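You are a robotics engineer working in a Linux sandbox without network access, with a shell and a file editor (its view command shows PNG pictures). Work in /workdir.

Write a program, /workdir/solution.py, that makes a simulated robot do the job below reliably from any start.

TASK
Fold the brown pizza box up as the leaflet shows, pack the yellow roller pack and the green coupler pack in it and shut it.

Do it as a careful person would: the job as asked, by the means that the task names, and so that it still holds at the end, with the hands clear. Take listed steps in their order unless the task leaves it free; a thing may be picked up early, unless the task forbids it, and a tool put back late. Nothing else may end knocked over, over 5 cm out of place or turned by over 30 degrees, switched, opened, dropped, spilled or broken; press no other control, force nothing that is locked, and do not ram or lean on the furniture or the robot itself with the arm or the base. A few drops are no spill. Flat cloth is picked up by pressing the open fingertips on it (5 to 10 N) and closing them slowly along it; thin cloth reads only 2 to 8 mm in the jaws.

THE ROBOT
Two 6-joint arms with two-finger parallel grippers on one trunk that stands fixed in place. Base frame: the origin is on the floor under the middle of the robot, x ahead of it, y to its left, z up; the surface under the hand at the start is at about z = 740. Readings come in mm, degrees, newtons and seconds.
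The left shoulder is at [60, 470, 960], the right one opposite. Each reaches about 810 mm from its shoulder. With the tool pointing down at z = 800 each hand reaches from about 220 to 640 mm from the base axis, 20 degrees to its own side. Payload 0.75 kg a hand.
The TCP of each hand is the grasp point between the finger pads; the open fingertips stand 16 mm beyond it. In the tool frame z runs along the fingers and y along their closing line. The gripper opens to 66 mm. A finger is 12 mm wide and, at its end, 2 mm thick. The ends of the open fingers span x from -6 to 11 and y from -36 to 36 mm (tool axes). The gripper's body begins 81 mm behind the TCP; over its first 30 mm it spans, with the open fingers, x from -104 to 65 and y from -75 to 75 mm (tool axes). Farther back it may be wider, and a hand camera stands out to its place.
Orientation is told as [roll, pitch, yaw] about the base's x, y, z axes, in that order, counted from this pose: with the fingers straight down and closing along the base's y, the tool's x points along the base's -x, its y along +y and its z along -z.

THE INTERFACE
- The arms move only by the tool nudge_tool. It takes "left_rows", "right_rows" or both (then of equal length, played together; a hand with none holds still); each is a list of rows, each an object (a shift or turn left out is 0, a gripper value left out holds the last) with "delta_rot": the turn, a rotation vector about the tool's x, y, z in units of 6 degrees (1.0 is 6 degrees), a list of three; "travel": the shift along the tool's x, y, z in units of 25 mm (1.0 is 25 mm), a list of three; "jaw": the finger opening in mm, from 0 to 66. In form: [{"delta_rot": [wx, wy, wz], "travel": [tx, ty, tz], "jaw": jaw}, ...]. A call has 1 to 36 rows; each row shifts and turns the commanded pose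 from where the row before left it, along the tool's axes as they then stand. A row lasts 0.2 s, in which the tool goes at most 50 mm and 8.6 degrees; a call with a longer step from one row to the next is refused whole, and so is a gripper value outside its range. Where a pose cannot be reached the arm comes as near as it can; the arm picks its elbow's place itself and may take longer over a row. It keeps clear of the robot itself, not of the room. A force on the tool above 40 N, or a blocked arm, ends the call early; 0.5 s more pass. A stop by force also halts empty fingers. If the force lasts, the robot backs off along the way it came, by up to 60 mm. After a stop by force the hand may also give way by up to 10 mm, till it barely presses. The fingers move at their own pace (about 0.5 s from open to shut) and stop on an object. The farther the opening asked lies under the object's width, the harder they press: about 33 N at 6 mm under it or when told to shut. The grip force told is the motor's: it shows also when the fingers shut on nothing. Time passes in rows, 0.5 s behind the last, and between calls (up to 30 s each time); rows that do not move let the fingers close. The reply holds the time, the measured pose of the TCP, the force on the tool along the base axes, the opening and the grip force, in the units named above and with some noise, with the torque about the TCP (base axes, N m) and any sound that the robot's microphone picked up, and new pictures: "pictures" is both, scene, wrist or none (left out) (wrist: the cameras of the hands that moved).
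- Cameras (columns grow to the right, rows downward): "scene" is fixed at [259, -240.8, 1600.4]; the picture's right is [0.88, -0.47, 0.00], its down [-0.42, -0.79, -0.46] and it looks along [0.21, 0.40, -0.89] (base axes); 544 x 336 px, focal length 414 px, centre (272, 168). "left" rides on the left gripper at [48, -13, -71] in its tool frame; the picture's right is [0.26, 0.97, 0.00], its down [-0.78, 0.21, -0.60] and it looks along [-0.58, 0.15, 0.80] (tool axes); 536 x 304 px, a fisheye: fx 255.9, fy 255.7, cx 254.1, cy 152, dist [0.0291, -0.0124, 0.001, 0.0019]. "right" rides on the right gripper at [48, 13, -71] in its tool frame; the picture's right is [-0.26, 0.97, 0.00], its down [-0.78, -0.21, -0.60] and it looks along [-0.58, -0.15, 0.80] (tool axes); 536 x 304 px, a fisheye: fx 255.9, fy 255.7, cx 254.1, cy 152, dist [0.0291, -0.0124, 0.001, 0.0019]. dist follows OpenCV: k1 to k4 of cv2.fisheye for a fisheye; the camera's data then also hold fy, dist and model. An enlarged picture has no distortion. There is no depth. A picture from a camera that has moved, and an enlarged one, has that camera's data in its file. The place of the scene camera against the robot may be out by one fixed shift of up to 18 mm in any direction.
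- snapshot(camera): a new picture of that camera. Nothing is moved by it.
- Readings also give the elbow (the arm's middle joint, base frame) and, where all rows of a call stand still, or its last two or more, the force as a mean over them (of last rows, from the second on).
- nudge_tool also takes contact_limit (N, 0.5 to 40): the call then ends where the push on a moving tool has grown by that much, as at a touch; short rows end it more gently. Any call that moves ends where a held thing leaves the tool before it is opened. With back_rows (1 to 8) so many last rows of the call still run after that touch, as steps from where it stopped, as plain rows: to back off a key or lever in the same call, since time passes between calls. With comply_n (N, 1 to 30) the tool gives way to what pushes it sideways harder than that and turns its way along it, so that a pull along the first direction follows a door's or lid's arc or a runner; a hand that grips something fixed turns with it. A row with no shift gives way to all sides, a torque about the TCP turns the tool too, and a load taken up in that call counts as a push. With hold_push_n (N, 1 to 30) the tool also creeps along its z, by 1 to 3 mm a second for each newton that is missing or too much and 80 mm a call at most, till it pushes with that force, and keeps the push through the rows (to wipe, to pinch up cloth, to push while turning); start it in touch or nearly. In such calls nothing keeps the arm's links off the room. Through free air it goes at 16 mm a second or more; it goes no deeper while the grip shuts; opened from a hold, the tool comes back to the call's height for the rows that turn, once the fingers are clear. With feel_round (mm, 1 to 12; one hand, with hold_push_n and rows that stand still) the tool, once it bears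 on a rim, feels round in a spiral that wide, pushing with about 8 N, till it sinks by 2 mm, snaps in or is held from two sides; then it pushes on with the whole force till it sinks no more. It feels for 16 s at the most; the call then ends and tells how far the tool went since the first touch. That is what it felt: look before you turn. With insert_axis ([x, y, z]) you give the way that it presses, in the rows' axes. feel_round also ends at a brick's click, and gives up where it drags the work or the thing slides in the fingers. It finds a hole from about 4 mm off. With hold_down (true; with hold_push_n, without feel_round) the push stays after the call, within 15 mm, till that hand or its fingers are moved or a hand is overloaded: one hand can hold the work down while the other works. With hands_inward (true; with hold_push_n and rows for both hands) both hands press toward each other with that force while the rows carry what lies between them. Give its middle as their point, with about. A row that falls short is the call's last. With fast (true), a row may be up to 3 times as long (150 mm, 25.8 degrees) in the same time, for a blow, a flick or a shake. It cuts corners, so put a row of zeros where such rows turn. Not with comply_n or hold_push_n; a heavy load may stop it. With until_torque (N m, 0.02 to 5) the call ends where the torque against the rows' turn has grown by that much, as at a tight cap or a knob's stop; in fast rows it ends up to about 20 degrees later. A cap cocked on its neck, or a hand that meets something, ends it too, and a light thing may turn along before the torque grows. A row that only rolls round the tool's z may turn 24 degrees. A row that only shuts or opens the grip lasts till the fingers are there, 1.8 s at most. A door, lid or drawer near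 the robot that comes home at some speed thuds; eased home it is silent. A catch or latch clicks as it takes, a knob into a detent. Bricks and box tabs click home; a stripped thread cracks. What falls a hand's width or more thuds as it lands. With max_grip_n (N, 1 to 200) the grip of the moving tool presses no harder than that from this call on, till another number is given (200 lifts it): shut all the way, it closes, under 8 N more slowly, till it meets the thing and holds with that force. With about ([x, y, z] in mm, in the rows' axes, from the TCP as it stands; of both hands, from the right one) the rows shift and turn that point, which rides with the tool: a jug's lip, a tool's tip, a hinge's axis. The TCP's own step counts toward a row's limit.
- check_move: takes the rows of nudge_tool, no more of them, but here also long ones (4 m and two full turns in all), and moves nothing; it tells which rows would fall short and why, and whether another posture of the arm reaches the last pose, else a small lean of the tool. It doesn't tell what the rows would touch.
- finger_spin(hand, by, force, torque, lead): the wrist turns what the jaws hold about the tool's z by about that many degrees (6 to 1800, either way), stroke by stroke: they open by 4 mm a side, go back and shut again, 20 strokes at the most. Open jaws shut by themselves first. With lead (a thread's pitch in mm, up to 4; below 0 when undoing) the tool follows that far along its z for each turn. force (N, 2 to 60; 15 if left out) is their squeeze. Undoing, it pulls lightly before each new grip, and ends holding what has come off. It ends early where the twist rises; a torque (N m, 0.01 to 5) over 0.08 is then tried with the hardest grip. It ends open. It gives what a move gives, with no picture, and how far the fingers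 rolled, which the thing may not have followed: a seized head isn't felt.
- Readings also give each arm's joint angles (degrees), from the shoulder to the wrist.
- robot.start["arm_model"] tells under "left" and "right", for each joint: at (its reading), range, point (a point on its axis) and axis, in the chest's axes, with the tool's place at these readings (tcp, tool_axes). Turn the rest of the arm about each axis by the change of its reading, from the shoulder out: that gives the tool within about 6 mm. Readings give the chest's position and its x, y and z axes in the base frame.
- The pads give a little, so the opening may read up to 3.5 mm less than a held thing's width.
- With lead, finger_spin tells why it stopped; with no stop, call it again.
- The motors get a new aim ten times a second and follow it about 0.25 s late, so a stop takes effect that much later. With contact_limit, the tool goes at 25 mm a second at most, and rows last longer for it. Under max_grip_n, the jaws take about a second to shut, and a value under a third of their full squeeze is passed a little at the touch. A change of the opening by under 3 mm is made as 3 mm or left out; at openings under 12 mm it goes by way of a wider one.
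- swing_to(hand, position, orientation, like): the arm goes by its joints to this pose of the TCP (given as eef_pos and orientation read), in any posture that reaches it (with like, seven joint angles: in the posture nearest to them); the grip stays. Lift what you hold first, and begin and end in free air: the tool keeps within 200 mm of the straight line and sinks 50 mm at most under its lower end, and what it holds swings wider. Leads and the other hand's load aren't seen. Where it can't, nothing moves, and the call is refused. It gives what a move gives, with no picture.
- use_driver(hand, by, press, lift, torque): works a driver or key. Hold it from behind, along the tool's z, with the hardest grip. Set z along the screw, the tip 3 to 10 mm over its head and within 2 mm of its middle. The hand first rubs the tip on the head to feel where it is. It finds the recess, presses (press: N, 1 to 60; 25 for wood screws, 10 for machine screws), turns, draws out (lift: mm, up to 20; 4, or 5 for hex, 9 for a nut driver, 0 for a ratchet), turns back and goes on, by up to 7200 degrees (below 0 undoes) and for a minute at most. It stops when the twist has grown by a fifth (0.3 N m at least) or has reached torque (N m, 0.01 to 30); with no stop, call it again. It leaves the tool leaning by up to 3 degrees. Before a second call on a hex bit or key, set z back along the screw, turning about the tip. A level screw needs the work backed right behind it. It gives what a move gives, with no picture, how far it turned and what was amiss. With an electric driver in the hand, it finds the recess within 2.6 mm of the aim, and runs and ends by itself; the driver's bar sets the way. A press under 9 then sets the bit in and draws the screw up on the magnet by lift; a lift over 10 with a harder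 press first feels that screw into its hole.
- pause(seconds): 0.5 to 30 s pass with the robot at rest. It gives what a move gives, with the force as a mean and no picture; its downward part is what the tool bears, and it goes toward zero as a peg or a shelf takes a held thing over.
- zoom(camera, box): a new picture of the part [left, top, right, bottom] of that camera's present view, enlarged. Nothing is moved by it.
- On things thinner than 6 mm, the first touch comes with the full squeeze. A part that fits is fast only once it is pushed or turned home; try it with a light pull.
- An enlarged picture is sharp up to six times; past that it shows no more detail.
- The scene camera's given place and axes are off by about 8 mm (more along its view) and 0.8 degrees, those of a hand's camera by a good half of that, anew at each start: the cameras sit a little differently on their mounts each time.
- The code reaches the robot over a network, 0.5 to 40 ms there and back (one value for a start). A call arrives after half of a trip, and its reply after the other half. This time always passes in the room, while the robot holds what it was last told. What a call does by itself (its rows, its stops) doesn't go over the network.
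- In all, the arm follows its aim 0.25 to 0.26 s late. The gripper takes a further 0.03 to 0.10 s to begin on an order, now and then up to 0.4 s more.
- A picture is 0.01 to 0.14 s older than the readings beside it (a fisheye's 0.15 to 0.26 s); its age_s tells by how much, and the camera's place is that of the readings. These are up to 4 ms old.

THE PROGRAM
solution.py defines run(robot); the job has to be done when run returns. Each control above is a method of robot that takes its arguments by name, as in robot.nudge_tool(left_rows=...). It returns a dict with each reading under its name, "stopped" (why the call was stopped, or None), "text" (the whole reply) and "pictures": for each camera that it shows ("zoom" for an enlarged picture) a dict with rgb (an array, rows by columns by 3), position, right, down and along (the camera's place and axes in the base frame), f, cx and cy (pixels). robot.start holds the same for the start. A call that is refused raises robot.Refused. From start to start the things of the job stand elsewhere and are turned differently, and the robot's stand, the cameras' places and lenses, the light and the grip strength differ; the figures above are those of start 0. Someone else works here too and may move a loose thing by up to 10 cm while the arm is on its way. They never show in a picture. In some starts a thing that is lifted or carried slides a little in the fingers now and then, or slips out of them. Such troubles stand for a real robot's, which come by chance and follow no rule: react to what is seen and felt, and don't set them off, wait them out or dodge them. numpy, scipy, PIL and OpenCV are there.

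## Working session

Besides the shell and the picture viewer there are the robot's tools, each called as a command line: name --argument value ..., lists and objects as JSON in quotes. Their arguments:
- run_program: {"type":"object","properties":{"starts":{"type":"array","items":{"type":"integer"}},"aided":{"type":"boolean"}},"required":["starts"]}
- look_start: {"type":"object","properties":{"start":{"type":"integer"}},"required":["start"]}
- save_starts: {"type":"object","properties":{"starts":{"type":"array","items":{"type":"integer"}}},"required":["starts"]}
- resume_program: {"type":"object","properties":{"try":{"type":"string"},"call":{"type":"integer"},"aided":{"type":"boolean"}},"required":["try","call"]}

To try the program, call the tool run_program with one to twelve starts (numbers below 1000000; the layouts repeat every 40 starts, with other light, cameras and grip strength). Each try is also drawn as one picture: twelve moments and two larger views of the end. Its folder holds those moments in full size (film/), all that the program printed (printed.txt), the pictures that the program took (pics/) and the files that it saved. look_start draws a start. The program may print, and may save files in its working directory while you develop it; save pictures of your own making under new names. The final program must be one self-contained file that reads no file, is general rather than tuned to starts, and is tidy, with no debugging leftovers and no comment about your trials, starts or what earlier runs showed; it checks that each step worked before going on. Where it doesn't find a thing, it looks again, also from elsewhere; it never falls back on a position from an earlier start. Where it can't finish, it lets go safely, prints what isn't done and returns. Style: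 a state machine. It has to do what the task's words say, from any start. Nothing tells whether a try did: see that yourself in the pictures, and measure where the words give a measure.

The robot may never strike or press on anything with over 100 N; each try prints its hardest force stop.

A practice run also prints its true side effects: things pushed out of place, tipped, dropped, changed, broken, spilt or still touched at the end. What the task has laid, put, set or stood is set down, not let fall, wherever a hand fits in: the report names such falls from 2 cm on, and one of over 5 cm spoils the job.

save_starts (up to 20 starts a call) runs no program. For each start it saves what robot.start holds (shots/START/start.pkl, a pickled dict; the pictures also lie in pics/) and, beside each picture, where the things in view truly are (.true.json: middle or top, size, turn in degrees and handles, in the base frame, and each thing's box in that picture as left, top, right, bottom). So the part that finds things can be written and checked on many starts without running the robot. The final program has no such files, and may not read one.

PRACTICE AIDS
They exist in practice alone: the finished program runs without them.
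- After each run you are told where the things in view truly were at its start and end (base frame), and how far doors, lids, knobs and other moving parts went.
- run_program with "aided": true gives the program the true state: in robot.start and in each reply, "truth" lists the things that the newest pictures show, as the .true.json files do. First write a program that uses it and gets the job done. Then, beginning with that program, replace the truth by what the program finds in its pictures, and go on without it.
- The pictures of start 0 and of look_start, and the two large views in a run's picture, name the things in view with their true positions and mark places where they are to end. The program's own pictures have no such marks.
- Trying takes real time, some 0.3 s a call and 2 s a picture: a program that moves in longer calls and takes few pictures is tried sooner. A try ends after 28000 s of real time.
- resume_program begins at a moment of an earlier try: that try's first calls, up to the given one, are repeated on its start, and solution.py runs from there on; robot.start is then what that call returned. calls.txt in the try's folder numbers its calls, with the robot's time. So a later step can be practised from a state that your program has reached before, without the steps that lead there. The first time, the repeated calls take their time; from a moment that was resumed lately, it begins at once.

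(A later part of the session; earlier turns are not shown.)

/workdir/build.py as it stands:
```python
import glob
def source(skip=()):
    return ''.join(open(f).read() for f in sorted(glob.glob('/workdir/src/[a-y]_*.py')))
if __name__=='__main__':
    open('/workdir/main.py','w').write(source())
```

```bash
cd /workdir && cat src/g_job.py
```

```text
# ---------------------------------------------------------------- the room

class Room:
    """How high things stand around the work, and where the table is, on a grid."""

    CELL, CORNER, SIZE = 10.0, np.array([-100.0, -800.0]), (110, 180)

    def __init__(self):
        self.x, self.y = self.CORNER[:, None, None] + (np.indices(self.SIZE) + 0.5) * self.CELL
        self.table = self.x > 255
        self.floor_things = np.zeros(self.SIZE, bool)
        self.heights = np.where(self.x < 190, 110.0, -99.0)

    def at(self, grid, points):
        cells = np.clip((points[..., :2] - self.CORNER) / self.CELL, 0, np.array(self.SIZE) - 1).astype(int)
        return grid[cells[..., 0], cells[..., 1]]

    def hits(self, points):
        return (points[..., 2] - TABLE < self.at(self.heights, points)).any(axis=-1)


def frames_of(places):
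    return np.array([shift(x, y, TABLE) @ turn(Z, yaw) for x, y, yaw in places])


def carried(frames, points):
    """Points of the box frame in each of many frames."""
    return np.asarray(points) @ frames[:, :3, :3].swapaxes(1, 2) + frames[:, None, :3, 3]


# ---------------------------------------------------------------- the job

def note(*words):
    pass


def overfold(angle):
    """How far a crease has to be held for a while, so that it springs back to an angle."""
    return (angle + 4.5) / 0.63


def springs_to(angle):
    return max(0.0, 0.63 * angle - 4.5)


class Job:
    def __init__(self, robot):
        self.link = Link(robot)
        self.arms = [Arm(self.link, name) for name in ("left", "right")]
        self.sight = Sight(self.link, self.arms)
        self.room = Room()
        self.box = None

    def other(self, arm):
        return self.arms[arm is self.arms[0]]

    # ------------------------------------------------------------ planning

    def rate(self, arm, moves, frames):
        """The cost of each move for an arm, with the box in each of some frames."""
        costs = np.full((len(frames), len(moves)), np.inf)
        for k, move in enumerate(moves):
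            cost = arm.strain(frames[:, None] @ move.poses)
            able = np.flatnonzero(np.isfinite(cost))
            if len(able) and np.isfinite(move.crowding):
                free = ~self.room.hits(carried(frames[able], move.points[move.points[:, 2] < 330]))
                if len(move.footing):
                    free &= self.room.at(self.room.table, carried(frames[able], move.footing)).all(axis=1)
                costs[able[free], k] = cost[able[free]] + move.crowding + move.cost
        return costs

    @staticmethod
    def pairing(work, hold, side):
        """The cost of a move and a hold together; side is 1 if the left hand works."""
        pose, gap, box = hold.keys[-1]
        points = apply(invert(pose), np.vstack([work.points] + [
            shape.cloud[np.isin(FACE_OWNER, work.touches)][::3] for _, _, shape in work.checks[2:]]))
        apart = min(from_body(points).min(), from_fingers(points, gap).min())
        wrists = work.poses[:, :3, 3] - HAND * work.poses[:, :3, 2]
        crossing = (side * (wrists - apply(pose, -HAND * Z))[:, 1]).min()
        if apart < 12 or crossing < 20:
            return np.inf
        lever = abs(np.cross(work.pushes[0] - hold.spot, work.pushes[1])[2]) if work.pushes else 0.0
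        return max(0, 35 - apart) + max(0, 120 - crossing) / 8 + lever / 8

    def places(self):
        """Where the box may be slid to, nearest first, and the cost of taking it there."""
        here = self.box.values[:3]
        grid = np.array(list(product(np.arange(260, 521, 10), np.arange(70, 261, 10), [here[2]])), float)
        costs = 8 + np.linalg.norm((grid - here) * (1, 1, 3), axis=1) / 20
        order = np.argsort(costs)
        return np.vstack([here, grid[order]]), np.r_[0, costs[order]]

    def plan(self, works, holds, patience=0.0):
        """The best place for the box, arm, move and hold; patience favours leaving the box where it is."""
        places, detours = self.places()
        detours[1:] += patience
        best, pairs = (np.inf,), {}
        for first, last in zip([0, *range(1, len(places), 250)], [*range(1, len(places), 250), len(places)]):
            if detours[first] >= best[0]:
                break
            frames = frames_of(places[first:last])
            for arm in self.arms:
                work_costs = self.rate(arm, works, frames) + detours[first:last, None]
                open_places = np.flatnonzero(work_costs.min(axis=1) < best[0])
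                if not len(open_places):
                    continue
                work_costs = work_costs[open_places]
                hold_costs = self.rate(self.other(arm), holds, frames[open_places])
                totals = (work_costs[:, :, None] + hold_costs[:, None, :]) if holds else work_costs[:, :, None]
                bounds = totals.min(axis=0)
                for w, h in zip(*np.unravel_index(np.argsort(bounds, axis=None), bounds.shape)):
                    if bounds[w, h] >= best[0]:
                        break
                    if (arm, w, h) not in pairs:
                        pairs[arm, w, h] = self.pairing(works[w], holds[h], -arm.side) if holds else 0.0
                    if bounds[w, h] + pairs[arm, w, h] < best[0]:
                        place = places[first + open_places[totals[:, w, h].argmin()]]
                        best = (bounds[w, h] + pairs[arm, w, h], place, arm, works[w], holds[h] if holds else None)
        note("plan", self, best)
        if not np.isfinite(best[0]):
            raise Failure("the hands cannot reach it")
        return best[1:]

    def clearance(self, arm, path, gap):
        """How near a hand comes to the box, the other hand and the room along a path of joint angles."""
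        other = self.other(arm)
        cloud = self.box.cloud[self.box.cloud[:, 2] > 6]
        things = np.vstack([apply(self.box.frame(), cloud), apply(other.goal(), hand_points(other.jaw))])
        least = np.inf
        for pose in map(arm.forward, path):
            points = apply(invert(pose), things)
            least = min(least, from_body(points).min(), from_fingers(points, gap).min())
            hand = apply(pose, hand_points(gap))
            if self.room.hits(hand) or hand[:, 2].min() < TABLE + 5:
                least = min(least, 0.0)
        return least

    def travel(self, arm, pose, gap=OPEN):
        """Take a hand to a pose by the lowest way that keeps clear of everything."""
        end, rest = arm.inverse(pose), arm.inverse(arm.rest_pose())
        if not np.isfinite(end).all():
            raise Failure(f"the {arm.name} hand cannot reach far enough")
        widest, tried = max(gap, arm.jaw), []
        wanted = min(25.0, self.clearance(arm, [arm.aim, end], widest) - 2)
        for stops, height in product(([end], [rest, end]), (100, 160, 230, 300)):
            path = [q for a, b in zip([arm.aim, *stops], stops) for q in arm.route(a, b, height)]
            if np.isfinite(path).all():
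                tried.append((self.clearance(arm, path, widest), path))
                if tried[-1][0] >= wanted:
                    break
        arm.travel(max(tried, key=lambda item: item[0])[1], gap)

    # ------------------------------------------------------------ looking

    def locate(self):
        """Find the box anew, wherever near it has gone."""
        self.box, _ = find_box(self.sight.overview(), self.box, 150, 30)
        self.look({"x": 5.0, "y": 5.0})

    def look(self, spreads={}, hands=()):
        """Bring the model of the box up to date."""
        points = np.vstack(self.box.outlines())
        views = [self.sight.close_up(points, 8)] + [self.sight.from_hand(arm) for arm in hands]
        self.box, fitting = self.sight.track(self.box, {"x": 3.0, "y": 3.0, "yaw": 2.0, **spreads}, views)
        note("look", self, views, fitting)

    # ------------------------------------------------------------ doing

    def way(self, keys):
        frame = self.box.frame()
        return [(frame @ pose, gap) for pose, gap, _ in keys]

    def approach(self, arm, move):
        self.travel(arm, *self.way(move.keys)[0])

    def press(self, arm, prop, push=20.0, against=0 * Z):
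        self.approach(arm, prop)
        pose, _ = self.way(prop.keys)[1]
        arm.move(shift(z=10) @ pose, mm=20)
        arm.settle()
        arm.move(pose, mm=4)
        arm.move(pose, push=-push * Z, rest=1)
        if against.any():
            arm.move(pose, push=self.box.frame()[:3, :3] @ against - push * Z)

    def lift_off(self, arm):
        arm.move(arm.goal())
        arm.move([shift(z=height) @ arm.goal() for height in (8, 16, 70)], mm=18)

    def park(self, arm):
        self.travel(arm, arm.rest_pose())
        if getattr(arm, "adrift", True):
            arm.anchor(arm.command)

    def slide(self, place):
        frames = frames_of([self.box.values[:3], (self.box.values[:3] + place) / 2, place])
        props = Prop.all(self.box)
        costs = np.array([self.rate(arm, props, frames).max(axis=0) for arm in self.arms])
        heading = unit(frames[0, :3, :3].T @ (frames[2] - frames[0])[:3, 3])
        costs += [np.linalg.norm(prop.spot) / 30 + 6 * abs(heading @ prop.poses[1, :3, 1]) for prop in props]
        a, k = np.unravel_index(costs.argmin(), costs.shape)
        if not np.isfinite(costs[a, k]):
            raise Failure("the blank cannot be slid to where the hands reach it")
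        arm, (pose, _, _) = self.arms[a], props[k].keys[-1]
        self.press(arm, props[k], 15)
        way = [frame @ pose for frame in frames]
        drag = unit((way[-1] - way[0])[:3, 3]) * min(1.0, np.linalg.norm((way[-1] - way[0])[:3, 3]) / 10)
        arm.move(way, mm=8, degrees=2.5, push=15 * (0.5 * drag - Z), rest=1)
        note("slid", self, arm, props[k].spot, props[k].cost * 12, round(abs(drag @ way[0][:3, 1]), 1))
        self.box = self.box.placed(*place)
        self.lift_off(arm)
        self.park(arm)

    def play(self, arm, move, first, last, push=(0, 0, 0), **options):
        """Go through a move's keys from one to another."""
        numbers = np.arange(first, last + np.sign(last - first + 0.5), np.sign(last - first + 0.5)).astype(int)
        way, push = self.way(move.keys), np.broadcast_to(push, (len(move.keys), 3))
        for part in np.array_split(numbers, min(len(numbers), STEPS[0])):
            done = arm.move([way[k] for k in part], push=push[part], **options)
            note("play", self, arm, {n: round(move.keys[part[-1]][2][n]) for n in move.touches if n in CREASES})
            if not done:
                return False
        return True

    def insist(self, arm, move, most, at=0.0, stride=4, dwell=5, **options):
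        """Go through a move's keys and dwell at the last, pushing as much more as it takes to keep up with them."""
        way, axes, more = self.way(move.keys), self.box.frame()[:3, :3], 0.0
        last = len(way) - 1
        for start in [*range(2, last + 1, stride)] + [last] * dwell:
            part = range(start, min(last + 1, start + stride))
            pushes = [axes @ (move.forces[k] + more * move.onward[k]) for k in part]
            arm.move([way[k] for k in part], push=pushes, at=at, rest=2 * (start == last), **options)
            note("insist", self, arm, {n: round(move.keys[part[-1]][2][n]) for n in move.touches if n in CREASES}, more)
            onward = axes @ move.onward[part[-1]]
            more = np.clip(more + 0.7 * (arm.lag(at) @ onward) / (onward @ arm.softness(at) @ onward), -3, most)

    def give_back(self, arm, move, creases, margin=-5):
        """Follow the card back as it springs; returns the last key."""
        last = len(move.keys) - 1
        self.box = self.box.folded({name: max(self.box[name], springs_to(move.keys[last][2][name])) for name in creases})
        rest = sum(self.box[name] for name in creases)
        key = max([2] + [k for k in range(2, last) if sum(move.keys[k][2][name] for name in creases) < rest + margin])
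        arm.move(self.way(move.keys)[last:key - 1:-1], mm=12, degrees=6)
        return key

    def catch(self, arm, move):
        """Put the fingertip on the table, push it against the edge and rock it in under."""
        frame, at = self.box.frame(), move.flip * OPEN / 2
        down, inward = self.way(move.keys)[1][0], -frame[:3, :3] @ move.outward
        arm.move(shift(z=10) @ down, mm=20)
        arm.settle()
        arm.move(down, mm=4)
        arm.move(down, push=-6 * Z, at=at, rest=1)
        note('down', self, arm)
        H = PARAM["H"]
        arm.move(frame @ move.rocking[0], mm=2, push=9 * inward - 5 * Z, at=at, rest=1)
        note("edge", self, arm)
        arm.move([frame @ pose for pose in move.rocking[1:3]], degrees=2.5, push=H * inward - 4 * Z, at=at)
        note("rock", self, arm)
        given = np.clip((apply(arm.pose(), tip(at)) - apply(arm.goal(), tip(at))) @ inward, -2, 7)
        self.box = self.box.placed(*self.box.values[:2] + given * inward[:2], self.box["yaw"])
        arm.move(self.box.frame() @ move.rocking[3], degrees=2.5, push=H * inward - PARAM["press"] * Z, at=at)
        note("yaw", self, arm)
        arm.move(self.box.frame() @ move.rocking[4], mm=1.5, push=PARAM["lift"] * inward, at=at)
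        note("up", self, arm)

    def lift(self, arm, move):
        self.approach(arm, move)
        if move.lying:
            self.catch(arm, move)
        else:
            self.play(arm, move, 1, 1, mm=12)
            arm.settle()
        frame = self.box.frame()
        self.insist(arm, move, 9, move.flip * OPEN / 2, mm=6)
        self.give_back(arm, move, move.touches)
        along = frame[:3, :3] @ self.box.local[move.touches[-1]][:3, :3] @ move.outward
        clear = shift(*45 * along) @ arm.goal()
        arm.move([clear, shift(z=20) @ clear], mm=12)

    def sweep(self, arm, move):
        self.approach(arm, move)
        self.play(arm, move, 1, 1, mm=18)
        arm.settle(2.0)
        self.play(arm, move, 2, len(move.keys) - 1, mm=8)
        self.give_back(arm, move, move.touches)
        arm.move(shift(z=55) @ arm.goal(), mm=14)

    def curl(self, arm, move, squeeze):
        self.approach(arm, move)
        self.play(arm, move, 1, 1, mm=18)
        arm.settle(2.0)
        self.insist(arm, move, 12, -move.flip * OPEN / 4, stride=2, dwell=2, mm=7, max_grip_n=200)
        pose, gap, _ = move.keys[-1]
        outer = apply(pose, tip(move.flip * gap / 2))
        outer[2] = PARAM["z"]

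        def astride(gap, roll, depth=0.0):
            return self.box.frame() @ tool_at(outer - depth * Z, move.attitude(roll), move.flip * gap / 2)

        for gap, roll, jaw in ((27, 6, 23), (23, 3, 17), (18, 0, 12), (13, -3, 5), (9.7, -3, 0), (9.7, 0, 0)):
            arm.move((astride(gap, roll), jaw), rest=1)
            note("closing", self, arm, self.link.state[arm.name + "_grasp_force"])
        arm.grip(0, rows=5, max_grip_n=PARAM["pinch"])
        note("light", self, arm, self.link.state[arm.name + "_grasp_force"])
        for depth, push in ((2, 5), (4, 10), (5, 15)):
            arm.move(astride(9.7, 0, depth), push=-push * Z, rest=1)
            note("drag", self, arm)
        arm.move(arm.goal(), rest=2, max_grip_n=200)
        note("eased", self, arm)
        arm.grip(30)
        note("opened", self, arm)
        arm.move(arm.goal() @ shift(z=-80), mm=14)

    def carry(self, arm, move, creases):
        self.approach(arm, move)
        self.play(arm, move, 1, 1, mm=14)
        arm.settle(2.0)
        arm.move((self.way(move.keys)[2][0], 10.0), mm=4, rest=1)
        arm.grip(0, rows=4)
        note("gripped", self, arm)
        self.play(arm, move, 2, move.peak, mm=12, degrees=6)
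        self.link.call("pause", seconds=4)
        note("dwelt", self, arm)
        self.play(arm, move, move.peak + 1, len(move.keys) - 1, mm=12, degrees=6)
        self.box = self.box.folded({name: move.keys[-1][2][name] for name in creases})
        arm.grip(36)
        arm.move(arm.goal() @ shift(z=-50), mm=14)


STEPS = [1]
PARAM = dict(H=11, press=3, lift=9, counter=5, z=10, pinch=7)
```

```bash
cd /workdir && cat lab.py steps.py solution.py
```

```text
"""development wrapper: logging, truth, checkpoints"""
import sys, os, pickle, time, traceback, glob
sys.path.insert(0,'/workdir')
import numpy as np, cv2
import build
open('/workdir/main.py','w').write(build.source()) if open('/workdir/main.py').read()!=build.source() else None
import main as M
np.set_printoptions(precision=1,suppress=True,linewidth=220)
F=None
def log(*a):
    global F
    if F is None: F=open('log.txt','w')
    print(*[round(float(x),1) if isinstance(x,(float,np.floating)) else x for x in a],file=F,flush=True)
def short(n):
    n=n.replace('brown pizza box','').strip().replace('left','near').replace('right','far').replace(' side',' wall').replace('lid wing','wing')
    return {'':'box','front wall':'front','wall top':'top','inner wall':'inner','back wall':'back','lid flap':'flap'}.get(n,n)
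def abbr(k): return ''.join(w[0] for w in k.split()).upper()+('g' if 'wing' in k else '') if ' ' in k else k
class Spy:
    def __init__(s,robot,n=0):
        s.r=robot; s.start=robot.start; s.Refused=robot.Refused; s.n=n; s.T={}; s.fresh={}; s.time=robot.start.get('time',0); s.note(robot.start); s.pics=0
    def note(s,r):
        if r.get('truth'):
            s.fresh={short(t['name']):t for t in r['truth']}; s.T.update(s.fresh)
        s.time=r.get('time',s.time)
    def __getattr__(s,name):
        f=getattr(s.r,name)
        def g(**k):
            r=f(**k); s.n+=1; s.note(r)
            extra=[l for l in r['text'].split('\n') if l and not l.startswith(('left_','right_','chest','time','left joints','right joints','stops so far'))]
            if extra and name not in('zoom','snapshot'): log('  !',s.n,name,' | '.join(extra)[:260])
            return r
        return g
    def box(s):
        b=M.Box(); t=s.T['box']; nom={'near wall':(-91.5,0),'far wall':(91.5,0),'back':(0,81.6),'front':(0,-81.6)}
        nm=[k for k in nom if k in s.fresh]
        A=np.array([(0,0)]+[nom[k] for k in nm],float); B=np.array([t['centre'][:2]]+[s.fresh[k]['pivot'][:2] for k in nm])
        yaw=np.angle(np.sum(((B-B.mean(0))@[1,1j])*((A-A.mean(0))@[1,1j]).conj()))/M.RAD if len(nm)>1 else t['yaw']
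        b.values[:2]=B.mean(0)-M.turn(M.Z,yaw)[:2,:2]@A.mean(0); b.values[2]=yaw
        for k in M.CREASES:
            if k in s.T: b.values[b.NAMES.index(k)]=s.T[k]['now']
        return b
    def angles(s,names=None): return ' '.join(f"{abbr(k)}={s.T[k]['now']:.{int(abs(s.T[k]['now'])<9)}f}" for k in names or M.CREASES if k in s.T and (names or abs(s.T[k]['now'])>1.5))+(f" tilt={s.T['box']['tilt']}" if s.T.get('box',{}).get('tilt') else '')
def mark(job,name):
    job.__dict__.pop('places',0) if 0 else None; keep=job.__dict__.pop('places',None); spy=job.link.robot; job.link.robot=None; st=job.link.state; job.link.state={k:v for k,v in st.items() if k!='pictures'}
    pickle.dump(dict(job=job,n=spy.n,T=spy.T,start={k:v for k,v in spy.start.items()}),open(f'mark_{name}.pkl','wb'))
    job.__dict__.update({'places':keep} if keep else {}); job.link.robot=spy; job.link.state=st; log('MARK',name,spy.n,'t',spy.time)
def restore(robot,run,name):
    d=pickle.load(open(glob.glob(f'/workdir/runs/{run}_*/mark_{name}.pkl')[0],'rb')); job=d['job']
    spy=Spy(robot,d['n']); spy.T={**d['T'],**spy.T}; spy.start=d['start']; job.link.robot=spy
    if 'left_eef_pos' in robot.start: job.link.state=robot.start
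    return job
def overlay(view,box,name=None,pose=None):
    im=np.ascontiguousarray(view.rgb[...,::-1].astype(np.uint8))
    for o in box.outlines():
        cv2.polylines(im,[np.round(np.clip(view.project(o,pose)-0.5,-2000,2000)*16).astype(np.int32)],True,(255,80,0),1,cv2.LINE_AA,4)
    if name: cv2.imwrite(name+'.png',im)
    return im
def guard(f,*a):
    try: f(*a)
    except Exception: log(traceback.format_exc()); print('FAILED',traceback.format_exc()[-300:])
CNT=[0]
def note(tag,job,*a):
    spy=job.link.robot
    if tag=='look':
        views,fit=a; CNT[0]+=1
        for k,v in enumerate(views): overlay(v,job.box,f'ov{spy.n:03d}_{k}')
        est=' '.join(f"{abbr(k)}={job.box[k]:.0f}±{d:.1f}" for k,d in job.sight.doubts.items() if k in M.CREASES)
        if 'box' in spy.T: tb=spy.box(); log(spy.n,'look',job.box.values[:3],'err',job.box.values[:3]-tb.values[:3],'fit',fit,est,'|',spy.angles())
        else: log(spy.n,'look',job.box.values[:3],'fit',fit,est)
        return
    if tag=='plan':
        b=a[0]; log('plan',b[0],*([b[1],b[2].name,getattr(b[3],'tag',None),'crowd',b[3].crowding,'hold',b[4].spot[:2] if b[4] else None,b[4].cost*12 if b[4] else None] if len(b)>1 else [])); return
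    if a and isinstance(a[0],M.Arm):
        arm=a[0]; P=M.invert(job.box.frame())@arm.pose(); g=arm.gap(); rest=[x for x in a[1:] if not hasattr(x,'key_poses')]
        if PEEK[0]: v=job.sight.close_up(np.vstack([M.apply(arm.pose(),[[0,0,0]]),M.apply(job.box.frame(),[[0,0,0]])]),40); cv2.imwrite(f'pk{spy.n:03d}.png',v.rgb[...,::-1].astype(np.uint8))
        log(' ',spy.n,tag,'e',np.round((P-M.invert(job.box.frame())@arm.goal())[:3,3]).astype(int),'g',round(g),'F',round(np.linalg.norm(arm.force())),*[list(r.values()) if isinstance(r,dict) else r for r in rest],'|',spy.angles(job.watch) if PEEK[0] else '')
    else: log(spy.n,tag,*a)
PEEK=[False]
M.note=note
def rejob(j):
    job=M.Job.__new__(M.Job); job.__dict__.update(j.__dict__); job.room=M.Room(); job.box=M.Box(job.box.values); [setattr(a,'trim',np.zeros(6)) for a in job.arms if a.trim[1]<-0.5]; return job

def tagd(cls,fixed,choices,f=lambda *c:c):
    out=[]
    for c in choices: m=cls(*fixed,*f(*c)); m.tag=c; out.append(m)
    return out
def truly(job,spreads={}):
    job.look(spreads); t=job.link.robot.box(); job.box=M.Box(np.r_[job.box.values[:3],t.values[3:]])
def step(job,name,make,do,watch,hold=True,spreads=None):
    job.watch=watch; log('==',name,'t',job.link.robot.time)
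    for k in range(3):
        place,arm,work,prop=job.plan(make(job.box),M.Prop.all(job.box) if hold else [],patience=10*k)
        if np.allclose(place,job.box.values[:3]): break
        job.slide(place); log('  want',place); job.locate(); truly(job)
    other=job.other(arm)
    if hold: job.press(other,prop,against=M.PARAM['counter']*work.outward if isinstance(work,M.Lift) else 0*M.Z); truly(job)
    do(arm,work); job.park(arm)
    if hold: job.lift_off(other); job.park(other)
    truly(job,spreads or {k:30 for k in watch}); mark(job,name.replace(' ','_'))
from lab import *
from main import *
def walls(job,side,to=146):
    c=side+' wall'
    step(job,c,lambda b:tagd(Lift,([c],SIDE+WALL,12,-8,shapes(b,[c],[[b[c]],[to]],6)),product((-55,-20,20,55),(-28,28),(-1,1))),job.lift,[c,side+' front ear',side+' back ear','front','back'])
def ear(job,side,end):
    s=dict(SIDES)[side]; e=-1 if end=='front' else 1; c=f'{side} {end} ear'
    atts=[(0,0,y) for y in range(0,360,45)]+list(product(range(0,360,45),(15,30),range(0,360,45)))
    step(job,c,lambda b:tagd(Sweep,(c,np.array([s*(SIDE+31),e*(EAR+38),0]),shapes(b,[c],[[b[c]],[135]],15)),atts,lambda *c:[leaning(*c)]),job.sweep,[c,side+' wall'])
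FR=['front','top','inner']; BK=['back','lid','flap']
def now(b,ch): return [b[k] for k in ch]
def front(job):
    step(job,'front',lambda b:liftmoves(b,'front'),job.lift,FR+["far wall","near wall","far front ear","near front ear"])
def curl(job):
    step(job,'curl',lambda b:tagd(Curl,(FR,0,(40,44),shapes(b,FR,[now(b,FR),(90,20,5),(90,95,12),(90,97,55)],10)),product((0,-15,15),(-1,1),(7,),(6,))),lambda a,m:(job.curl(a,m,True),setattr(job,'box',job.box.folded(dict.fromkeys(FR,90)))),FR+['far front ear','near front ear'])
def lidmoves(b): return tagd(Lift,(BK,FLAP+FLAP_LENGTH,14,-20,shapes(b,BK,[now(b,BK),(8,7,1),(17,14,3),(90,15,3),(90,19,3)],3)),product((-35,0,35),(-28,28),(-1,1),(0,0.6)))
def lidlift(job): step(job,'lidlift',lidmoves,job.lift,BK)
def wingmoves(b,side,to=141,LEAD=35):
    s=dict(SIDES)[side]; c=side+' wing'; N=['back','lid',c]
    def ways(k): return shapes(b,N,[(b['back'],b['lid'],b[c]+LEAD),(b['back']+k,b['lid'],to)],12),shapes(b,N,[(b['back']+k,b['lid'],to),(b['back'],b['lid'],springs_to(to)+8)],12)
    W={k:ways(k) for k in (0,-15,15)}
    return tagd(Carry,(b,c),product((38,46,54),(-1,1),W),lambda t,f,k:(np.array([s*(WING+30),250,0]),90-s*t,f,*W[k],(),60.0))
def wing(job,side,to=141):
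    step(job,side+' wing',lambda b:wingmoves(b,side,to),lambda a,m:job.carry(a,m,[side+' wing']),[side+' wing']+BK)
def flapmoves(b,to=115):
    return tagd(Carry,(b,'flap'),product((-30,0,30),(50,70,90,110,130),(-1,1),(20,35,50)),lambda x,h,f,k:(np.array([x,FLAP+27,0]),h,f,shapes(b,BK,[now(b,BK),(k,b['lid'],to)],12),shapes(b,BK,[(k,b['lid'],to),(b['back'],b['lid'],springs_to(to)+8)],12),(),44.0))
def flap(job,to=115): step(job,'flap',lambda b:flapmoves(b,to),lambda a,m:job.carry(a,m,['flap']),BK)

def ear2(job,side,end,to=140):
    s=dict(SIDES)[side]; e=-1 if end=='front' else 1; c=f'{side} {end} ear'; w=side+' wall'
    def make(b):
        way=shapes(b,[w,c],[(b[w],b[c]+np.clip(-b[c],0,22)),(88,max(b[c],40)),(88,to)],12); back=shapes(b,[w,c],[(88,to),(95,105),(95,95)],12)
        return tagd(Carry,(b,c),product((0,-15,15,-30,30),(-1,1)),lambda t,f:(np.array([s*(SIDE+33),e*(EAR+37),0]),90-90*s+t,f,way,back,(w,),54.0))
    step(job,c,make,lambda a,m:job.carry(a,m,[c]),[c,w])

def liftmoves(b,c):
    if 'wall' in c: return tagd(Lift,([c],SIDE+WALL,12,-8,shapes(b,[c],[[b[c]],[146]],6)),product((-55,-20,20,55),(-28,28),(-1,1)))
    if c=='front': return tagd(Lift,(FR,INNER_EDGE,4,-25,shapes(b,FR,[now(b,FR),(14,12,11),(30,17,13),(95,17,13)],6)),product((-15,15),(-28,28),(-1,1),(0,0.4)))
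    return tagd(Lift,(BK,FLAP+FLAP_LENGTH,4,-20,shapes(b,BK,[now(b,BK),(6,4,25),(35,18,30)],4)),product((-35,0,35),(-28,28),(-1,1)))
def trial(job,c,params,keep=lambda m:True):
    import lab
    spy=job.link.robot; job.box=job.box.folded({k:0 for k in CREASES if job.box[k]<4})
    job.places=lambda: (job.box.values[None,:3],np.zeros(1))
    moves=[m for m in liftmoves(job.box,c) if keep(m)]
    try: place,arm,work,prop=job.plan(moves,Prop.all(job.box))
    except Failure: return
    other=job.other(arm); job.press(other,prop,against=5*work.outward); line=[]
    def nt(tag,job,*a):
        if tag in('edge','rock','yaw','up'):
            at=work.flip*33; e=job.box.frame()[:3,:3].T@(apply(arm.pose(),tip(at))-apply(arm.goal(),tip(at)))
            job.sight.close_up(np.vstack(job.box.outlines())); b=spy.box()
            z=apply(b.local[work.touches[-1]],RIM_POINT[RIM_OWNER==list(PANELS).index(work.touches[-1])])[:,2].max()-1.5
            line.append(f"{tag} in{-e@work.outward:3.0f} z{e[2]:3.0f} edge{z:5.1f}")
    M.note=nt
    for p in params:
        PARAM.update(p); job.look(); before=job.box.values[:3].copy(); line.clear(); job.approach(arm,work); job.catch(arm,work)
        arm.move(arm.goal()); arm.move(shift(*job.box.frame()[:3,:3]@(15*work.outward+15*Z))@arm.goal()); arm.move(shift(z=30)@arm.goal(),mm=15)
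        job.look(); log('  ',p,' | '.join(line),'moved',job.box.values[:3]-before)
    M.note=lab.note; job.park(arm); job.lift_off(other); job.park(other); truly(job)
def seat(job,forces=(5,10,15,20,25)):
    def make(b):
        ms=[Prop(b,0,-77,h,l,57) for h,l in product((90,270),(0,))]
        for m in ms: m.touches=FR+['far front ear','near front ear']; m.footing=(); m.tag=0
        return ms
    def do(arm,m):
        job.approach(arm,m); pose,_=job.way(m.keys)[1]; arm.move(shift(z=10)@pose,mm=20); arm.settle(); arm.move(pose,mm=4)
        for f in forces: arm.move(pose,push=-f*Z,rest=2); note('press',job,arm,f); log(job.link.state['text'].split('\n')[-3:])
        job.lift_off(arm)
    step(job,'seat',make,do,FR,hold=False)
def inspect(job,arm,target,toward,name,dist=130,pitch=45,size=70):
    """look at a box-frame point from a direction (compass, box frame)"""
    fr=job.box.frame(); d=apply(turn(Z,toward),[cos(pitch),0,sin(pitch)]); best=None
    for roll in (0,20,-20,40,-40):
        cam=np.eye(4); z=-d; x=unit(np.cross(z,Z)); cam[:3,:3]=np.c_[x,np.cross(z,x),z]; cam[:3,3]=np.array(target)+dist*d
        pose=fr@cam@turn(Z,roll)@invert(arm.camera@twist(arm.mount)); c=arm.strain(pose[None])
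        if best is None or c<best[0]: best=(c,pose)
    log('inspect',best[0],apply(invert(fr)@best[1],tip()))
    job.travel(arm,best[1]); v=job.sight.from_hand(arm); u,w=v.project(apply(fr,target)); overlay(v,job.box,name+'_all')
    r=job.link.call('zoom',camera=arm.name,box=[u-size*1.76,w-size,u+size*1.76,w+size]); cv2.imwrite(name+'.png',r['pictures']['zoom']['rgb'][...,::-1])
import sys; sys.path.insert(0,'/workdir')
from steps import *
def run(robot): guard(body,robot)
def probe(job,arm,tag):
    R0=arm.reading(); q0=arm.inverse(R0); arm.command=R0
    log(tag,job.link.state['text'].split('\n')[0],'q',q0,'sag',sag(q0),'fric',friction(q0),'F',arm.force())
    def pattern(P):
        for d in ((15,15,25),(0,0,0)): arm.send([(arm.inverse(shift(*d)@P),50)]*3)
        return arm.reading()
    P=shift(z=90)@R0; arm.send([(arm.inverse(shift(z=z)@R0),50) for z in (0,0,10,20,40,60,90)])
    R1=pattern(P); arm.anchor(P); R2=pattern(P)
    D=R1@invert(R2); log('  command was off by',(D@R0)[:3,3]-R0[:3,3],'joints',np.round((arm.inverse(D@R0)-q0)*100).astype(int))
def body(robot):
    job=rejob(restore(robot,'039','front')); arm=job.arms[1]
    probe(job,arm,'left the tool')
    # force stop on the table
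    P=shift(330,-80,800)@DOWN; arm.anchor(shift(z=60)@P)
    for limit in (40,12):
        ok=arm.send([(arm.inverse(shift(z=-z)@P),50) for z in range(0,100,5)],**({'contact_limit':limit} if limit<40 else {})); probe(job,arm,f'force {limit} {ok}')
    ok=arm.send([(arm.inverse(shift(0,-z,60)@P),50) for z in range(0,100,10)],contact_limit=0.5); probe(job,arm,f'air {ok}')
```

```bash
cd /workdir && cat src/d_see.py src/e_sight.py
```

```text
# ---------------------------------------------------------------- pictures

def sample(image, pixels):
    """Bilinear samples of an image; zero outside it."""
    grid = (pixels.reshape(-1, pixels.shape[-2], 2) - 0.5).astype(np.float32)
    return cv2.remap(image, grid, None, cv2.INTER_LINEAR).reshape(pixels.shape[:-1] + image.shape[2:])


def steepest_fall(image, pixels, normals, reach, usable=None):
    """For each pixel, where along its normal the image falls most steeply, and by how much."""
    offsets = np.arange(-reach - 1, reach + 1.01, 0.5)
    line = pixels[:, None] + offsets[None, :, None] * normals[:, None]
    along = normals[:, None, ::-1] * [1, -1]
    profile = sum(sample(image, line + k * along) for k in (-1, 0, 1)) / 3
    fall = profile[:, :-2] - profile[:, 2:]
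    if usable is not None:
        good = sample(usable, line) > 0.99
        fall = fall * (good[:, :-2] & good[:, 2:] & good[:, [len(offsets) // 2]])
    best = np.clip(fall.argmax(axis=1), 1, fall.shape[1] - 2)
    a, b, c = (fall[np.arange(len(best)), best + k] for k in (-1, 0, 1))
    peak = offsets[best + 1] + 0.5 * np.clip(0.5 * (a - c) / np.minimum(a - 2 * b + c, -1e-6), -1, 1)
    return pixels + peak[:, None] * normals, np.where((a > 0) & (c > 0), b, 0)


class View:
    """A picture, the pose of its camera (right, down, along) and how far that pose is trusted."""

    def __init__(self, picture, blind=None, doubt=(1.0, 0.2)):
        self.rgb = picture["rgb"].astype(np.float32)
        self.lens = {key: picture[key] for key in ("f", "fy", "cx", "cy", "dist") if key in picture}
        self.told = shift(*picture["position"])
        self.told[:3, :3] = Rotation.from_matrix(np.c_[picture["right"], picture["down"], picture["along"]]).as_matrix()
        self.pose = self.told
        self.doubt = np.repeat(doubt, 3)
        self.brightness = cv2.GaussianBlur(self.rgb.max(axis=2), (0, 0), 0.7)
        self.warmth = cv2.GaussianBlur(self.rgb[..., 0] - self.rgb[..., 2], (0, 0), 0.7)
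        self.usable = np.ones_like(self.warmth) if blind is None else 1 - blind.astype(np.float32)
        self.evidence = self.rim_usable = self.contrast = None

    def project(self, points, pose=None):
        x, y, z = np.moveaxis(apply(invert(self.pose if pose is None else pose), points), -1, 0)
        lens = self.lens
        if "dist" in lens:
            radius = np.hypot(x, y) + 1e-9
            angle = np.minimum(np.arctan2(radius, z), 1.5)
            scale = angle * (1 + sum(k * angle ** (2 * n + 2) for n, k in enumerate(lens["dist"]))) / radius
        else:
            scale = 1 / np.maximum(z, 1.0)
        return np.stack([lens["cx"] + lens["f"] * scale * x, lens["cy"] + lens.get("fy", lens["f"]) * scale * y], -1)

    def normals(self, points, along, outward, pose=None):
        """The pixels of points on an edge, and the edge's outward normals there."""
        pixels = self.project(points, pose)
        normals = unit(self.project(points + 0.1 * along, pose) - pixels)[:, ::-1] * [1, -1]
        sense = np.sum(normals * (self.project(points + 0.1 * outward, pose) - pixels), axis=1, keepdims=True)
        return pixels, normals * np.sign(sense)

    def draw(self, outlines, pose=None):
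        mask = np.zeros(self.warmth.shape, np.uint8)
        corners = np.round(np.clip(self.project(np.vstack(outlines), pose) - 0.5, -2000, 2000) * 16).astype(np.int32)
        for polygon in np.split(corners, np.cumsum([len(outline) for outline in outlines])[:-1]):
            cv2.fillPoly(mask, [polygon], 1, shift=4)
        return mask

    def classify(self, card=None):
        """Rate each pixel from 1 (brown card) to -1 (table); dark grey things, as the arms, rate 0."""
        colour = self.warmth / (self.brightness + 8)
        lit = (self.usable > 0) & (self.brightness > 0.35 * np.percentile(self.brightness, 90))
        near = np.ones_like(lit) if card is None else cv2.dilate(card, np.ones((61, 61), np.uint8)) > 0
        if (lit & near).sum() < 2000:
            near = np.ones_like(lit)
        values = colour[lit & near]
        low, high = np.percentile(values, [8, 92])
        for _ in range(4):
            split = (low + high) / 2
            low, high = np.median(values[values <= split]), np.median(values[values >= split])
        high = max(high, low + 0.2)
        rating = np.clip((colour - (low + high) / 2) / (0.3 * (high - low)), -1, 1)
        table = np.percentile(self.brightness[lit & near & (rating < 0)], 70)
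        trust = np.clip((self.brightness / table - np.where(rating > 0, 0.12, 0.55)) / 0.15, 0, 1)
        coloured = self.rgb[..., 1] > 1.15 * self.rgb[..., 0] + 25
        self.evidence = (rating * trust * self.usable * ~coloured).astype(np.float32)
        dark = ((rating < 0) & (self.brightness < 0.4 * table)).astype(np.uint8)
        robot = cv2.dilate(cv2.morphologyEx(dark, cv2.MORPH_OPEN, np.ones((5, 5), np.uint8)), np.ones((7, 7), np.uint8))
        self.rim_usable = self.usable * (1 - robot)
        self.contrast = (high - low) * table

    def overlap(self, outlines, pose=None):
        return float(self.evidence.ravel() @ self.draw(outlines, pose).ravel())

    def find_rim(self, box, pose, reach):
        """Match the box's visible rim samples with edges: their numbers, the edge pixels, normals and weights."""
        eye = pose[:3, 3]
        points, outward = box.rim(eye)
        along = np.cross(outward, box.panels()[RIM_OWNER, :3, 2])
        away = unit(np.cross(along, points - eye))
        steep = np.sum(away * outward, axis=1)
        behind = box.first_hit(eye, points + 3.5 * away * np.sign(steep)[:, None])
        clear = (box.first_hit(eye, points) > -2) & (behind > 12) & (abs(steep) > 0.15)
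        numbers = np.flatnonzero(clear)
        if not len(numbers):
            return numbers, np.zeros((0, 2)), np.zeros((0, 2)), np.zeros(0)
        pixels, normals = self.normals(points[numbers], along[numbers], outward[numbers], pose)
        edges, fall = steepest_fall(self.warmth, pixels, normals, reach, self.rim_usable)
        found = fall > 0.08 * self.contrast
        weights = np.where(np.isinf(behind[numbers]), 1.0, 0.5)
        return numbers[found], edges[found], normals[found], weights[found]


def descend(score, spreads, rounds=3):
    """Maximise a score from zero by searching each value in turn, over ever finer grids."""
    values, active = np.zeros(len(spreads)), np.flatnonzero(spreads)
    for fineness in 0.5 ** np.arange(rounds):
        for k in active:
            trials = [values + np.eye(len(values))[k] * step * spreads[k] * fineness
                      for step in (0, -0.4, 0.4, -0.8, 0.8, -1.2, 1.2, -1.8, 1.8, -2.4, 2.4)]
            values = max(trials, key=score)
    return values


def refine(box, spreads, views, start, reaches):
    """Fit the box and small twists of the cameras to the edges in the views.

    The unknowns are the box's values and six for each view; spreads and the views' doubts are their priors.
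    Returns the unknowns, their information matrix and the share of the rim samples that fit.
    """
    prior = np.concatenate([spreads] + [view.doubt for view in views])
    active, count = np.flatnonzero(prior), len(spreads)

    def state(x):
        poses = [view.pose @ twist(x[count + 6 * k:count + 6 * k + 6]) for k, view in enumerate(views)]
        return Box(box.values + x[:count]), poses

    def misses(x, matches):
        moved, poses = state(x)
        return np.concatenate([np.sum((view.project(moved.rim(pose[:3, 3])[0][numbers], pose) - edges) * normals, 1)
                               for view, pose, (numbers, edges, normals, _) in zip(views, poses, matches)])

    x = start.copy()
    for reach in reaches:
        moved, poses = state(x)
        matches = [view.find_rim(moved, pose, reach) for view, pose in zip(views, poses)]
        weights = np.concatenate([match[3] for match in matches])
        miss = misses(x, matches)
        slopes = np.array([(misses(x + np.eye(len(x))[k] * 0.01, matches) - miss) / 0.01 for k in active]).T
        step = np.zeros(len(active))
        for _ in range(4):
            trust = weights / (1 + ((miss + slopes @ step) / (reach / 4)) ** 2) / 0.7 ** 2
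            information = (slopes.T * trust) @ slopes + np.diag(prior[active] ** -2.0)
            step = -np.linalg.solve(information, (slopes.T * trust) @ miss + x[active] / prior[active] ** 2)
        x[active] += step
    return x, information, int(np.sum(abs(miss + slopes @ step) < 0.8))


def locate_camera(view, box, search):
    """The pose of a view's camera against the flat blank, its information matrix and the edges that fit."""
    outlines = box.outlines()
    view.classify(view.draw(outlines))

    def score(turns):
        return view.overlap(outlines, view.pose @ twist(np.r_[0, 0, 0, turns]))

    span = np.linspace(-search, search, 11)
    coarse = max((np.array([a, b, 0.0]) for a in span for b in span), key=score)
    turns = coarse + descend(lambda v: score(coarse + v), search * np.array([0.12, 0.12, 0.2]))
    fixed = np.zeros(len(box.values))
    x, information, fitting = refine(box, fixed, [view], np.r_[fixed, 0, 0, 0, turns], (14, 11, 8, 6, 4, 2.5, 2))
    return view.pose @ twist(x[-6:]), information, fitting


def finger_edges(gap):
    """The outlines of the fingers' ends as a hand camera sees them: points, directions along and outward."""
    rows = []
    for s in (-1, 1):
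        y = s * (gap / 2 + 0.6)
        far, near = np.array([-0.333, s * 0.086, -1]), np.array([0.22, s * 0.377, -1])
        rows += [([TIP_X - TIP_HALF, y, TIP_Z] + d * far, far, (-1, -s, 0)) for d in np.arange(2, 40, 3)]
        rows += [([TIP_X + TIP_HALF, y, TIP_Z] + d * near, near, (1, 0.2 * s, 0.3)) for d in np.arange(2, 26, 2)]
        rows += [((TIP_X + x, y, TIP_Z), X, (0, -s, 0.3)) for x in np.linspace(-4, 4, 6)]
    return [np.array(column, float) for column in zip(*rows)]


def match_fingers(view, brightness, told, gap):
    """Find the open fingers in a hand camera that is told to sit at a pose in the tool frame.

    Returns the camera's twist from there, and a function that gives the misses in pixels for any twist.
    """
    points, along, outward = finger_edges(gap)
    dark = -cv2.GaussianBlur(np.minimum(brightness, 110), (0, 0), 1.5)
    _, normals = view.normals(points, along, outward, told)
    shifts = np.mgrid[-16:16.1:1.5, -16:16.1:1.5, -20:20.1:2.5].reshape(3, -1).T
    pixels = view.project(points - shifts[:, None], told)
    score = (sample(dark, pixels - 3 * normals) - sample(dark, pixels + 3 * normals)).sum(axis=1)
    mount = np.r_[shifts[score.argmax()] @ told[:3, :3], 0, 0, 0]
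    for reach in (5, 3, 2):
        pixels, normals = view.normals(points, along, outward, told @ twist(mount))
        edges, fall = steepest_fall(-brightness, pixels, normals, reach)

        def misses(v):
            return np.sum((view.project(points, told @ twist(v)) - edges) * normals, axis=1)[fall > 6]

        mount = least_squares(lambda v: np.r_[misses(v) / 0.3, v[:3] / 8, v[3:] / 0.4], mount, loss="cauchy").x
    return mount, misses


def hidden_by_fingers(brightness):
    """The pixels of a hand camera that are dark in every picture: the fingers and the lens's rim."""
    dark = (brightness < 0.5 * np.median(brightness[:80])).astype(np.uint8)
    dark = cv2.morphologyEx(dark, cv2.MORPH_CLOSE, np.ones((25, 25), np.uint8))
    return cv2.dilate(dark, np.ones((7, 7), np.uint8)) > 0


def find_box(view, box, reach, turns):
    """The box's place in a view of the whole table, by trying its shape at all shifts and turns up to some size."""
    cell, size = 5.0, 170
    view.classify(view.draw(box.outlines()) if reach < 200 else None)
    span = np.arange(-reach - size * cell / 2, reach + size * cell / 2 + 1, cell)
    plane = np.stack([*np.meshgrid(box["x"] + span, box["y"] + span), np.full((len(span),) * 2, TABLE + CARD)], axis=-1)
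    seen = sample(view.evidence, view.project(plane))
    eye, best = view.pose[:3, 3], (-np.inf,)
    for yaw in box["yaw"] + np.arange(-turns, turns + 0.1, 2):
        shape = np.zeros((size, size), np.uint8)
        for outline in box.placed(box["x"], box["y"], yaw).outlines():
            shadow = eye + (outline - eye) * (TABLE + CARD - eye[2]) / (outline[:, 2:] - eye[2])
            cv2.fillPoly(shape, [np.round((shadow[:, :2] - box.values[:2]) / cell + size / 2).astype(np.int32)], 1)
        template = 3.0 * shape - 2.0 * cv2.dilate(shape, np.ones((9, 9), np.uint8))
        _, score, _, cells = cv2.minMaxLoc(cv2.matchTemplate(seen, template.astype(np.float32), cv2.TM_CCORR))
        best = max(best, (score / abs(template).sum(), *box.values[:2] - reach + cell * np.array(cells), yaw))
    return box.placed(*best[1:]), best[0]


# ---------------------------------------------------------------- cameras and calibration

class Sight:
    """The three cameras, and their calibration together with the arms on the flat blank."""

    def __init__(self, link, arms):
        self.link, self.arms = link, arms
        self.whole = View(link.state["pictures"]["scene"])
        self.correction = np.eye(4)     # takes the scene camera's told pose to its true one

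    def overview(self):
        view = View(self.link.call("snapshot", camera="scene")["pictures"]["scene"], doubt=(0.3, 0.02))
        view.pose = self.correction @ view.told
        return view

    def close_up(self, points, margin=15):
        """An enlarged scene picture that holds these points."""
        pixels = self.whole.project(points, self.correction @ self.whole.told)
        size = np.array(self.whole.warmth.shape[::-1], float)
        low, high = pixels.min(axis=0) - margin, pixels.max(axis=0) + margin
        span = size * np.clip(((high - low) / size).max(), 1 / 6, 1)
        corner = np.clip((low + high - span) / 2, 0, size - span)
        reply = self.link.call("zoom", camera="scene", box=[*corner.tolist(), *(corner + span).tolist()])
        view = View(reply["pictures"]["zoom"], doubt=(0.3, 0.02))
        view.pose = self.correction @ view.told
        return view

    def from_hand(self, arm):
        view = View(self.link.call("snapshot", camera=arm.name)["pictures"][arm.name], arm.blind, doubt=(1.2, 0.3))
        view.pose = arm.eye(arm.pose())
        return view

    def viewpoints(self, arm, box, count):
        """Tool poses over the blank that show much of its rim and differ as much as can be in the joints."""
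        lens = View(self.link.robot.start["pictures"][arm.name])
        height, width = lens.warmth.shape
        rim = box.rim(apply(box.frame(), 500 * Z))[0]
        rim = rim[np.isinf(box.first_hit(apply(box.frame(), 5000 * Z), rim + 5 * box.rim(Z)[1]))]
        random, found = np.random.default_rng(0), []
        for _ in range(2500):
            point = apply(box.frame(), random.uniform((-110, -270, 60), (50, 280, 130)))
            toward = np.arctan2(*(arm.shoulder - point)[1::-1]) / RAD
            pose = tool_at(point, leaning(toward + random.uniform(-70, 70), random.uniform(0, 35), random.uniform(0, 360)))
            q = arm.inverse(pose)
            if not (32 < q[2] < 145 and 25 < q[4] < 115 and abs(q[5]) < 135 and q[1] < 66 and point[0] > 270):
                continue
            u, v = lens.project(rim, arm.eye(pose)).T
            near = np.linalg.norm(rim - point, axis=1) < 300
            seen = near & (u > 30) & (u < width - 30) & (v > 15) & (v < 0.55 * height + 0.35 * abs(u - width / 2))
            found.append((seen.sum(), q))
        if len(found) < 3 * count:
            raise Failure(f"the {arm.name} hand cannot get a view of the blank")
        found.sort(key=lambda item: -item[0])
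        pool = np.array([q for _, q in found[:max(3 * count, len(found) // 3)]])
        scaled, chosen = pool / [12, 12, 20, 15, 15, 50], [0]
        while len(chosen) < count:
            chosen.append(np.linalg.norm(scaled[:, None] - scaled[chosen], axis=2).min(axis=1).argmax())
        first = arm.raised(pool[0], 190)
        return [arm.forward(q) for q in [first, *sorted(pool[chosen], key=lambda q: q[5])]]

    def survey(self, arm, box, count=10):
        """Pictures of the blank from a hand, each with the joint readings."""
        shots = []
        for pose in self.viewpoints(arm, box, count):
            arm.go(pose, 60)
            shots.append((arm.joints() - arm.offset, self.from_hand(arm)))
        arm.go(arm.rest_pose(), 130)
        return shots

    def fit_arms(self, box, sightings, fingers):
        """Fit joint offsets, camera mounts and the blank's place to the cameras' poses over the blank."""
        def misses(x):
            frame = box.placed(*x[24:]).frame()
            parts = [(x[24:] - start[24:]) / [40, 40, 4]]
            for arm, (offset, mount) in zip(self.arms, x[:24].reshape(2, 2, 6)):
                parts += [offset / 2.0, mount / np.repeat([7.0, 0.6], 3), fingers[arm.name](mount) / 2.0]
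                seat = arm.camera @ twist(mount)
                parts += [weight @ untwist(invert(frame @ camera) @ arm.forward(q + offset) @ seat)
                          for q, camera, weight in sightings[arm.name]]
            return np.concatenate(parts)

        start = np.r_[np.ravel([(arm.offset, arm.mount) for arm in self.arms]), box.values[:3]]
        x = least_squares(misses, start, loss="cauchy", f_scale=2.5, max_nfev=25).x
        for arm, (offset, mount) in zip(self.arms, x[:24].reshape(2, 2, 6)):
            arm.aim, arm.offset, arm.mount = arm.aim + offset - arm.offset, offset, mount
        return box.placed(*x[24:])

    def calibrate(self, box, shots):
        """Calibrate the arms from their surveys; returns the blank's place and how many pictures agree."""
        fingers, sightings = {}, {arm.name: [] for arm in self.arms}
        for arm in self.arms:
            views = [view for _, view in shots[arm.name]]
            brightness = np.percentile([view.brightness for view in views], 75, axis=0).astype(np.float32)
            arm.blind = hidden_by_fingers(brightness)
            arm.mount, fingers[arm.name] = match_fingers(views[0], brightness, arm.camera, arm.gap())
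        for thorough in (False, True):
            for arm in self.arms:
                kept = sightings[arm.name] = []
                for q, view in shots[arm.name]:
                    view.usable = 1 - arm.blind.astype(np.float32)
                    view.pose, view.doubt = arm.eye(arm.forward(q + arm.offset)), np.repeat([20.0, 5.0], 3)
                    search = 2 if thorough else 6 if len(kept) > 1 else 16
                    camera, information, fitting = locate_camera(view, box, search)
                    if fitting >= 35:
                        spread = np.linalg.inv(information) * 4 + np.diag(np.repeat([1.0, 0.25], 3) ** 2)
                        kept.append((q, invert(box.frame()) @ camera, np.linalg.cholesky(np.linalg.inv(spread)).T))
                        if not thorough and len(kept) in (1, 2, 4):
                            box = self.fit_arms(box, sightings, fingers)
                box = self.fit_arms(box, sightings, fingers)
        self.errors = {arm.name: np.array([weight @ untwist(invert(box.frame() @ camera) @ arm.eye(arm.forward(q + arm.offset)))
                                           for q, camera, weight in sightings[arm.name]]) for arm in self.arms}
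        return box, min(int(np.sum(np.linalg.norm(e.reshape(-1, 6), axis=1) < 5)) for e in self.errors.values())

    def align_scene(self, box):
        """Correct the scene camera's pose so that it sees the flat blank where the hands do."""
        for search in (4.0, 0.3):
            view = self.close_up(np.vstack(box.outlines()), margin=8 + 6 * search)
            view.doubt = np.repeat([20.0, 1.0], 3)
            camera, _, fitting = locate_camera(view, box, search)
            self.correction = camera @ invert(view.told)
        return fitting

    def track(self, box, spreads, views):
        """The box that fits the views best, within spreads (by name) of the given one, and the edges that fit."""
        spreads = np.array([spreads.get(name, 0.0) for name in Box.NAMES])
        for view in views:
            view.classify(view.draw(box.outlines()))

        def score(change):
            outlines = Box(box.values + change).outlines()
            prior = np.sum((change / np.maximum(spreads, 1e-9)) ** 2)
            return sum(view.overlap(outlines) for view in views) - 12 * prior

        start = np.r_[descend(score, spreads), np.zeros(6 * len(views))]
        x, information, fitting = refine(box, spreads, views, start, (7, 5, 3, 2))
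        self.doubts = dict(zip(np.array(Box.NAMES)[spreads > 0], np.sqrt(np.diag(np.linalg.inv(information)))))
        return Box(box.values + x[:len(spreads)]), fitting
```

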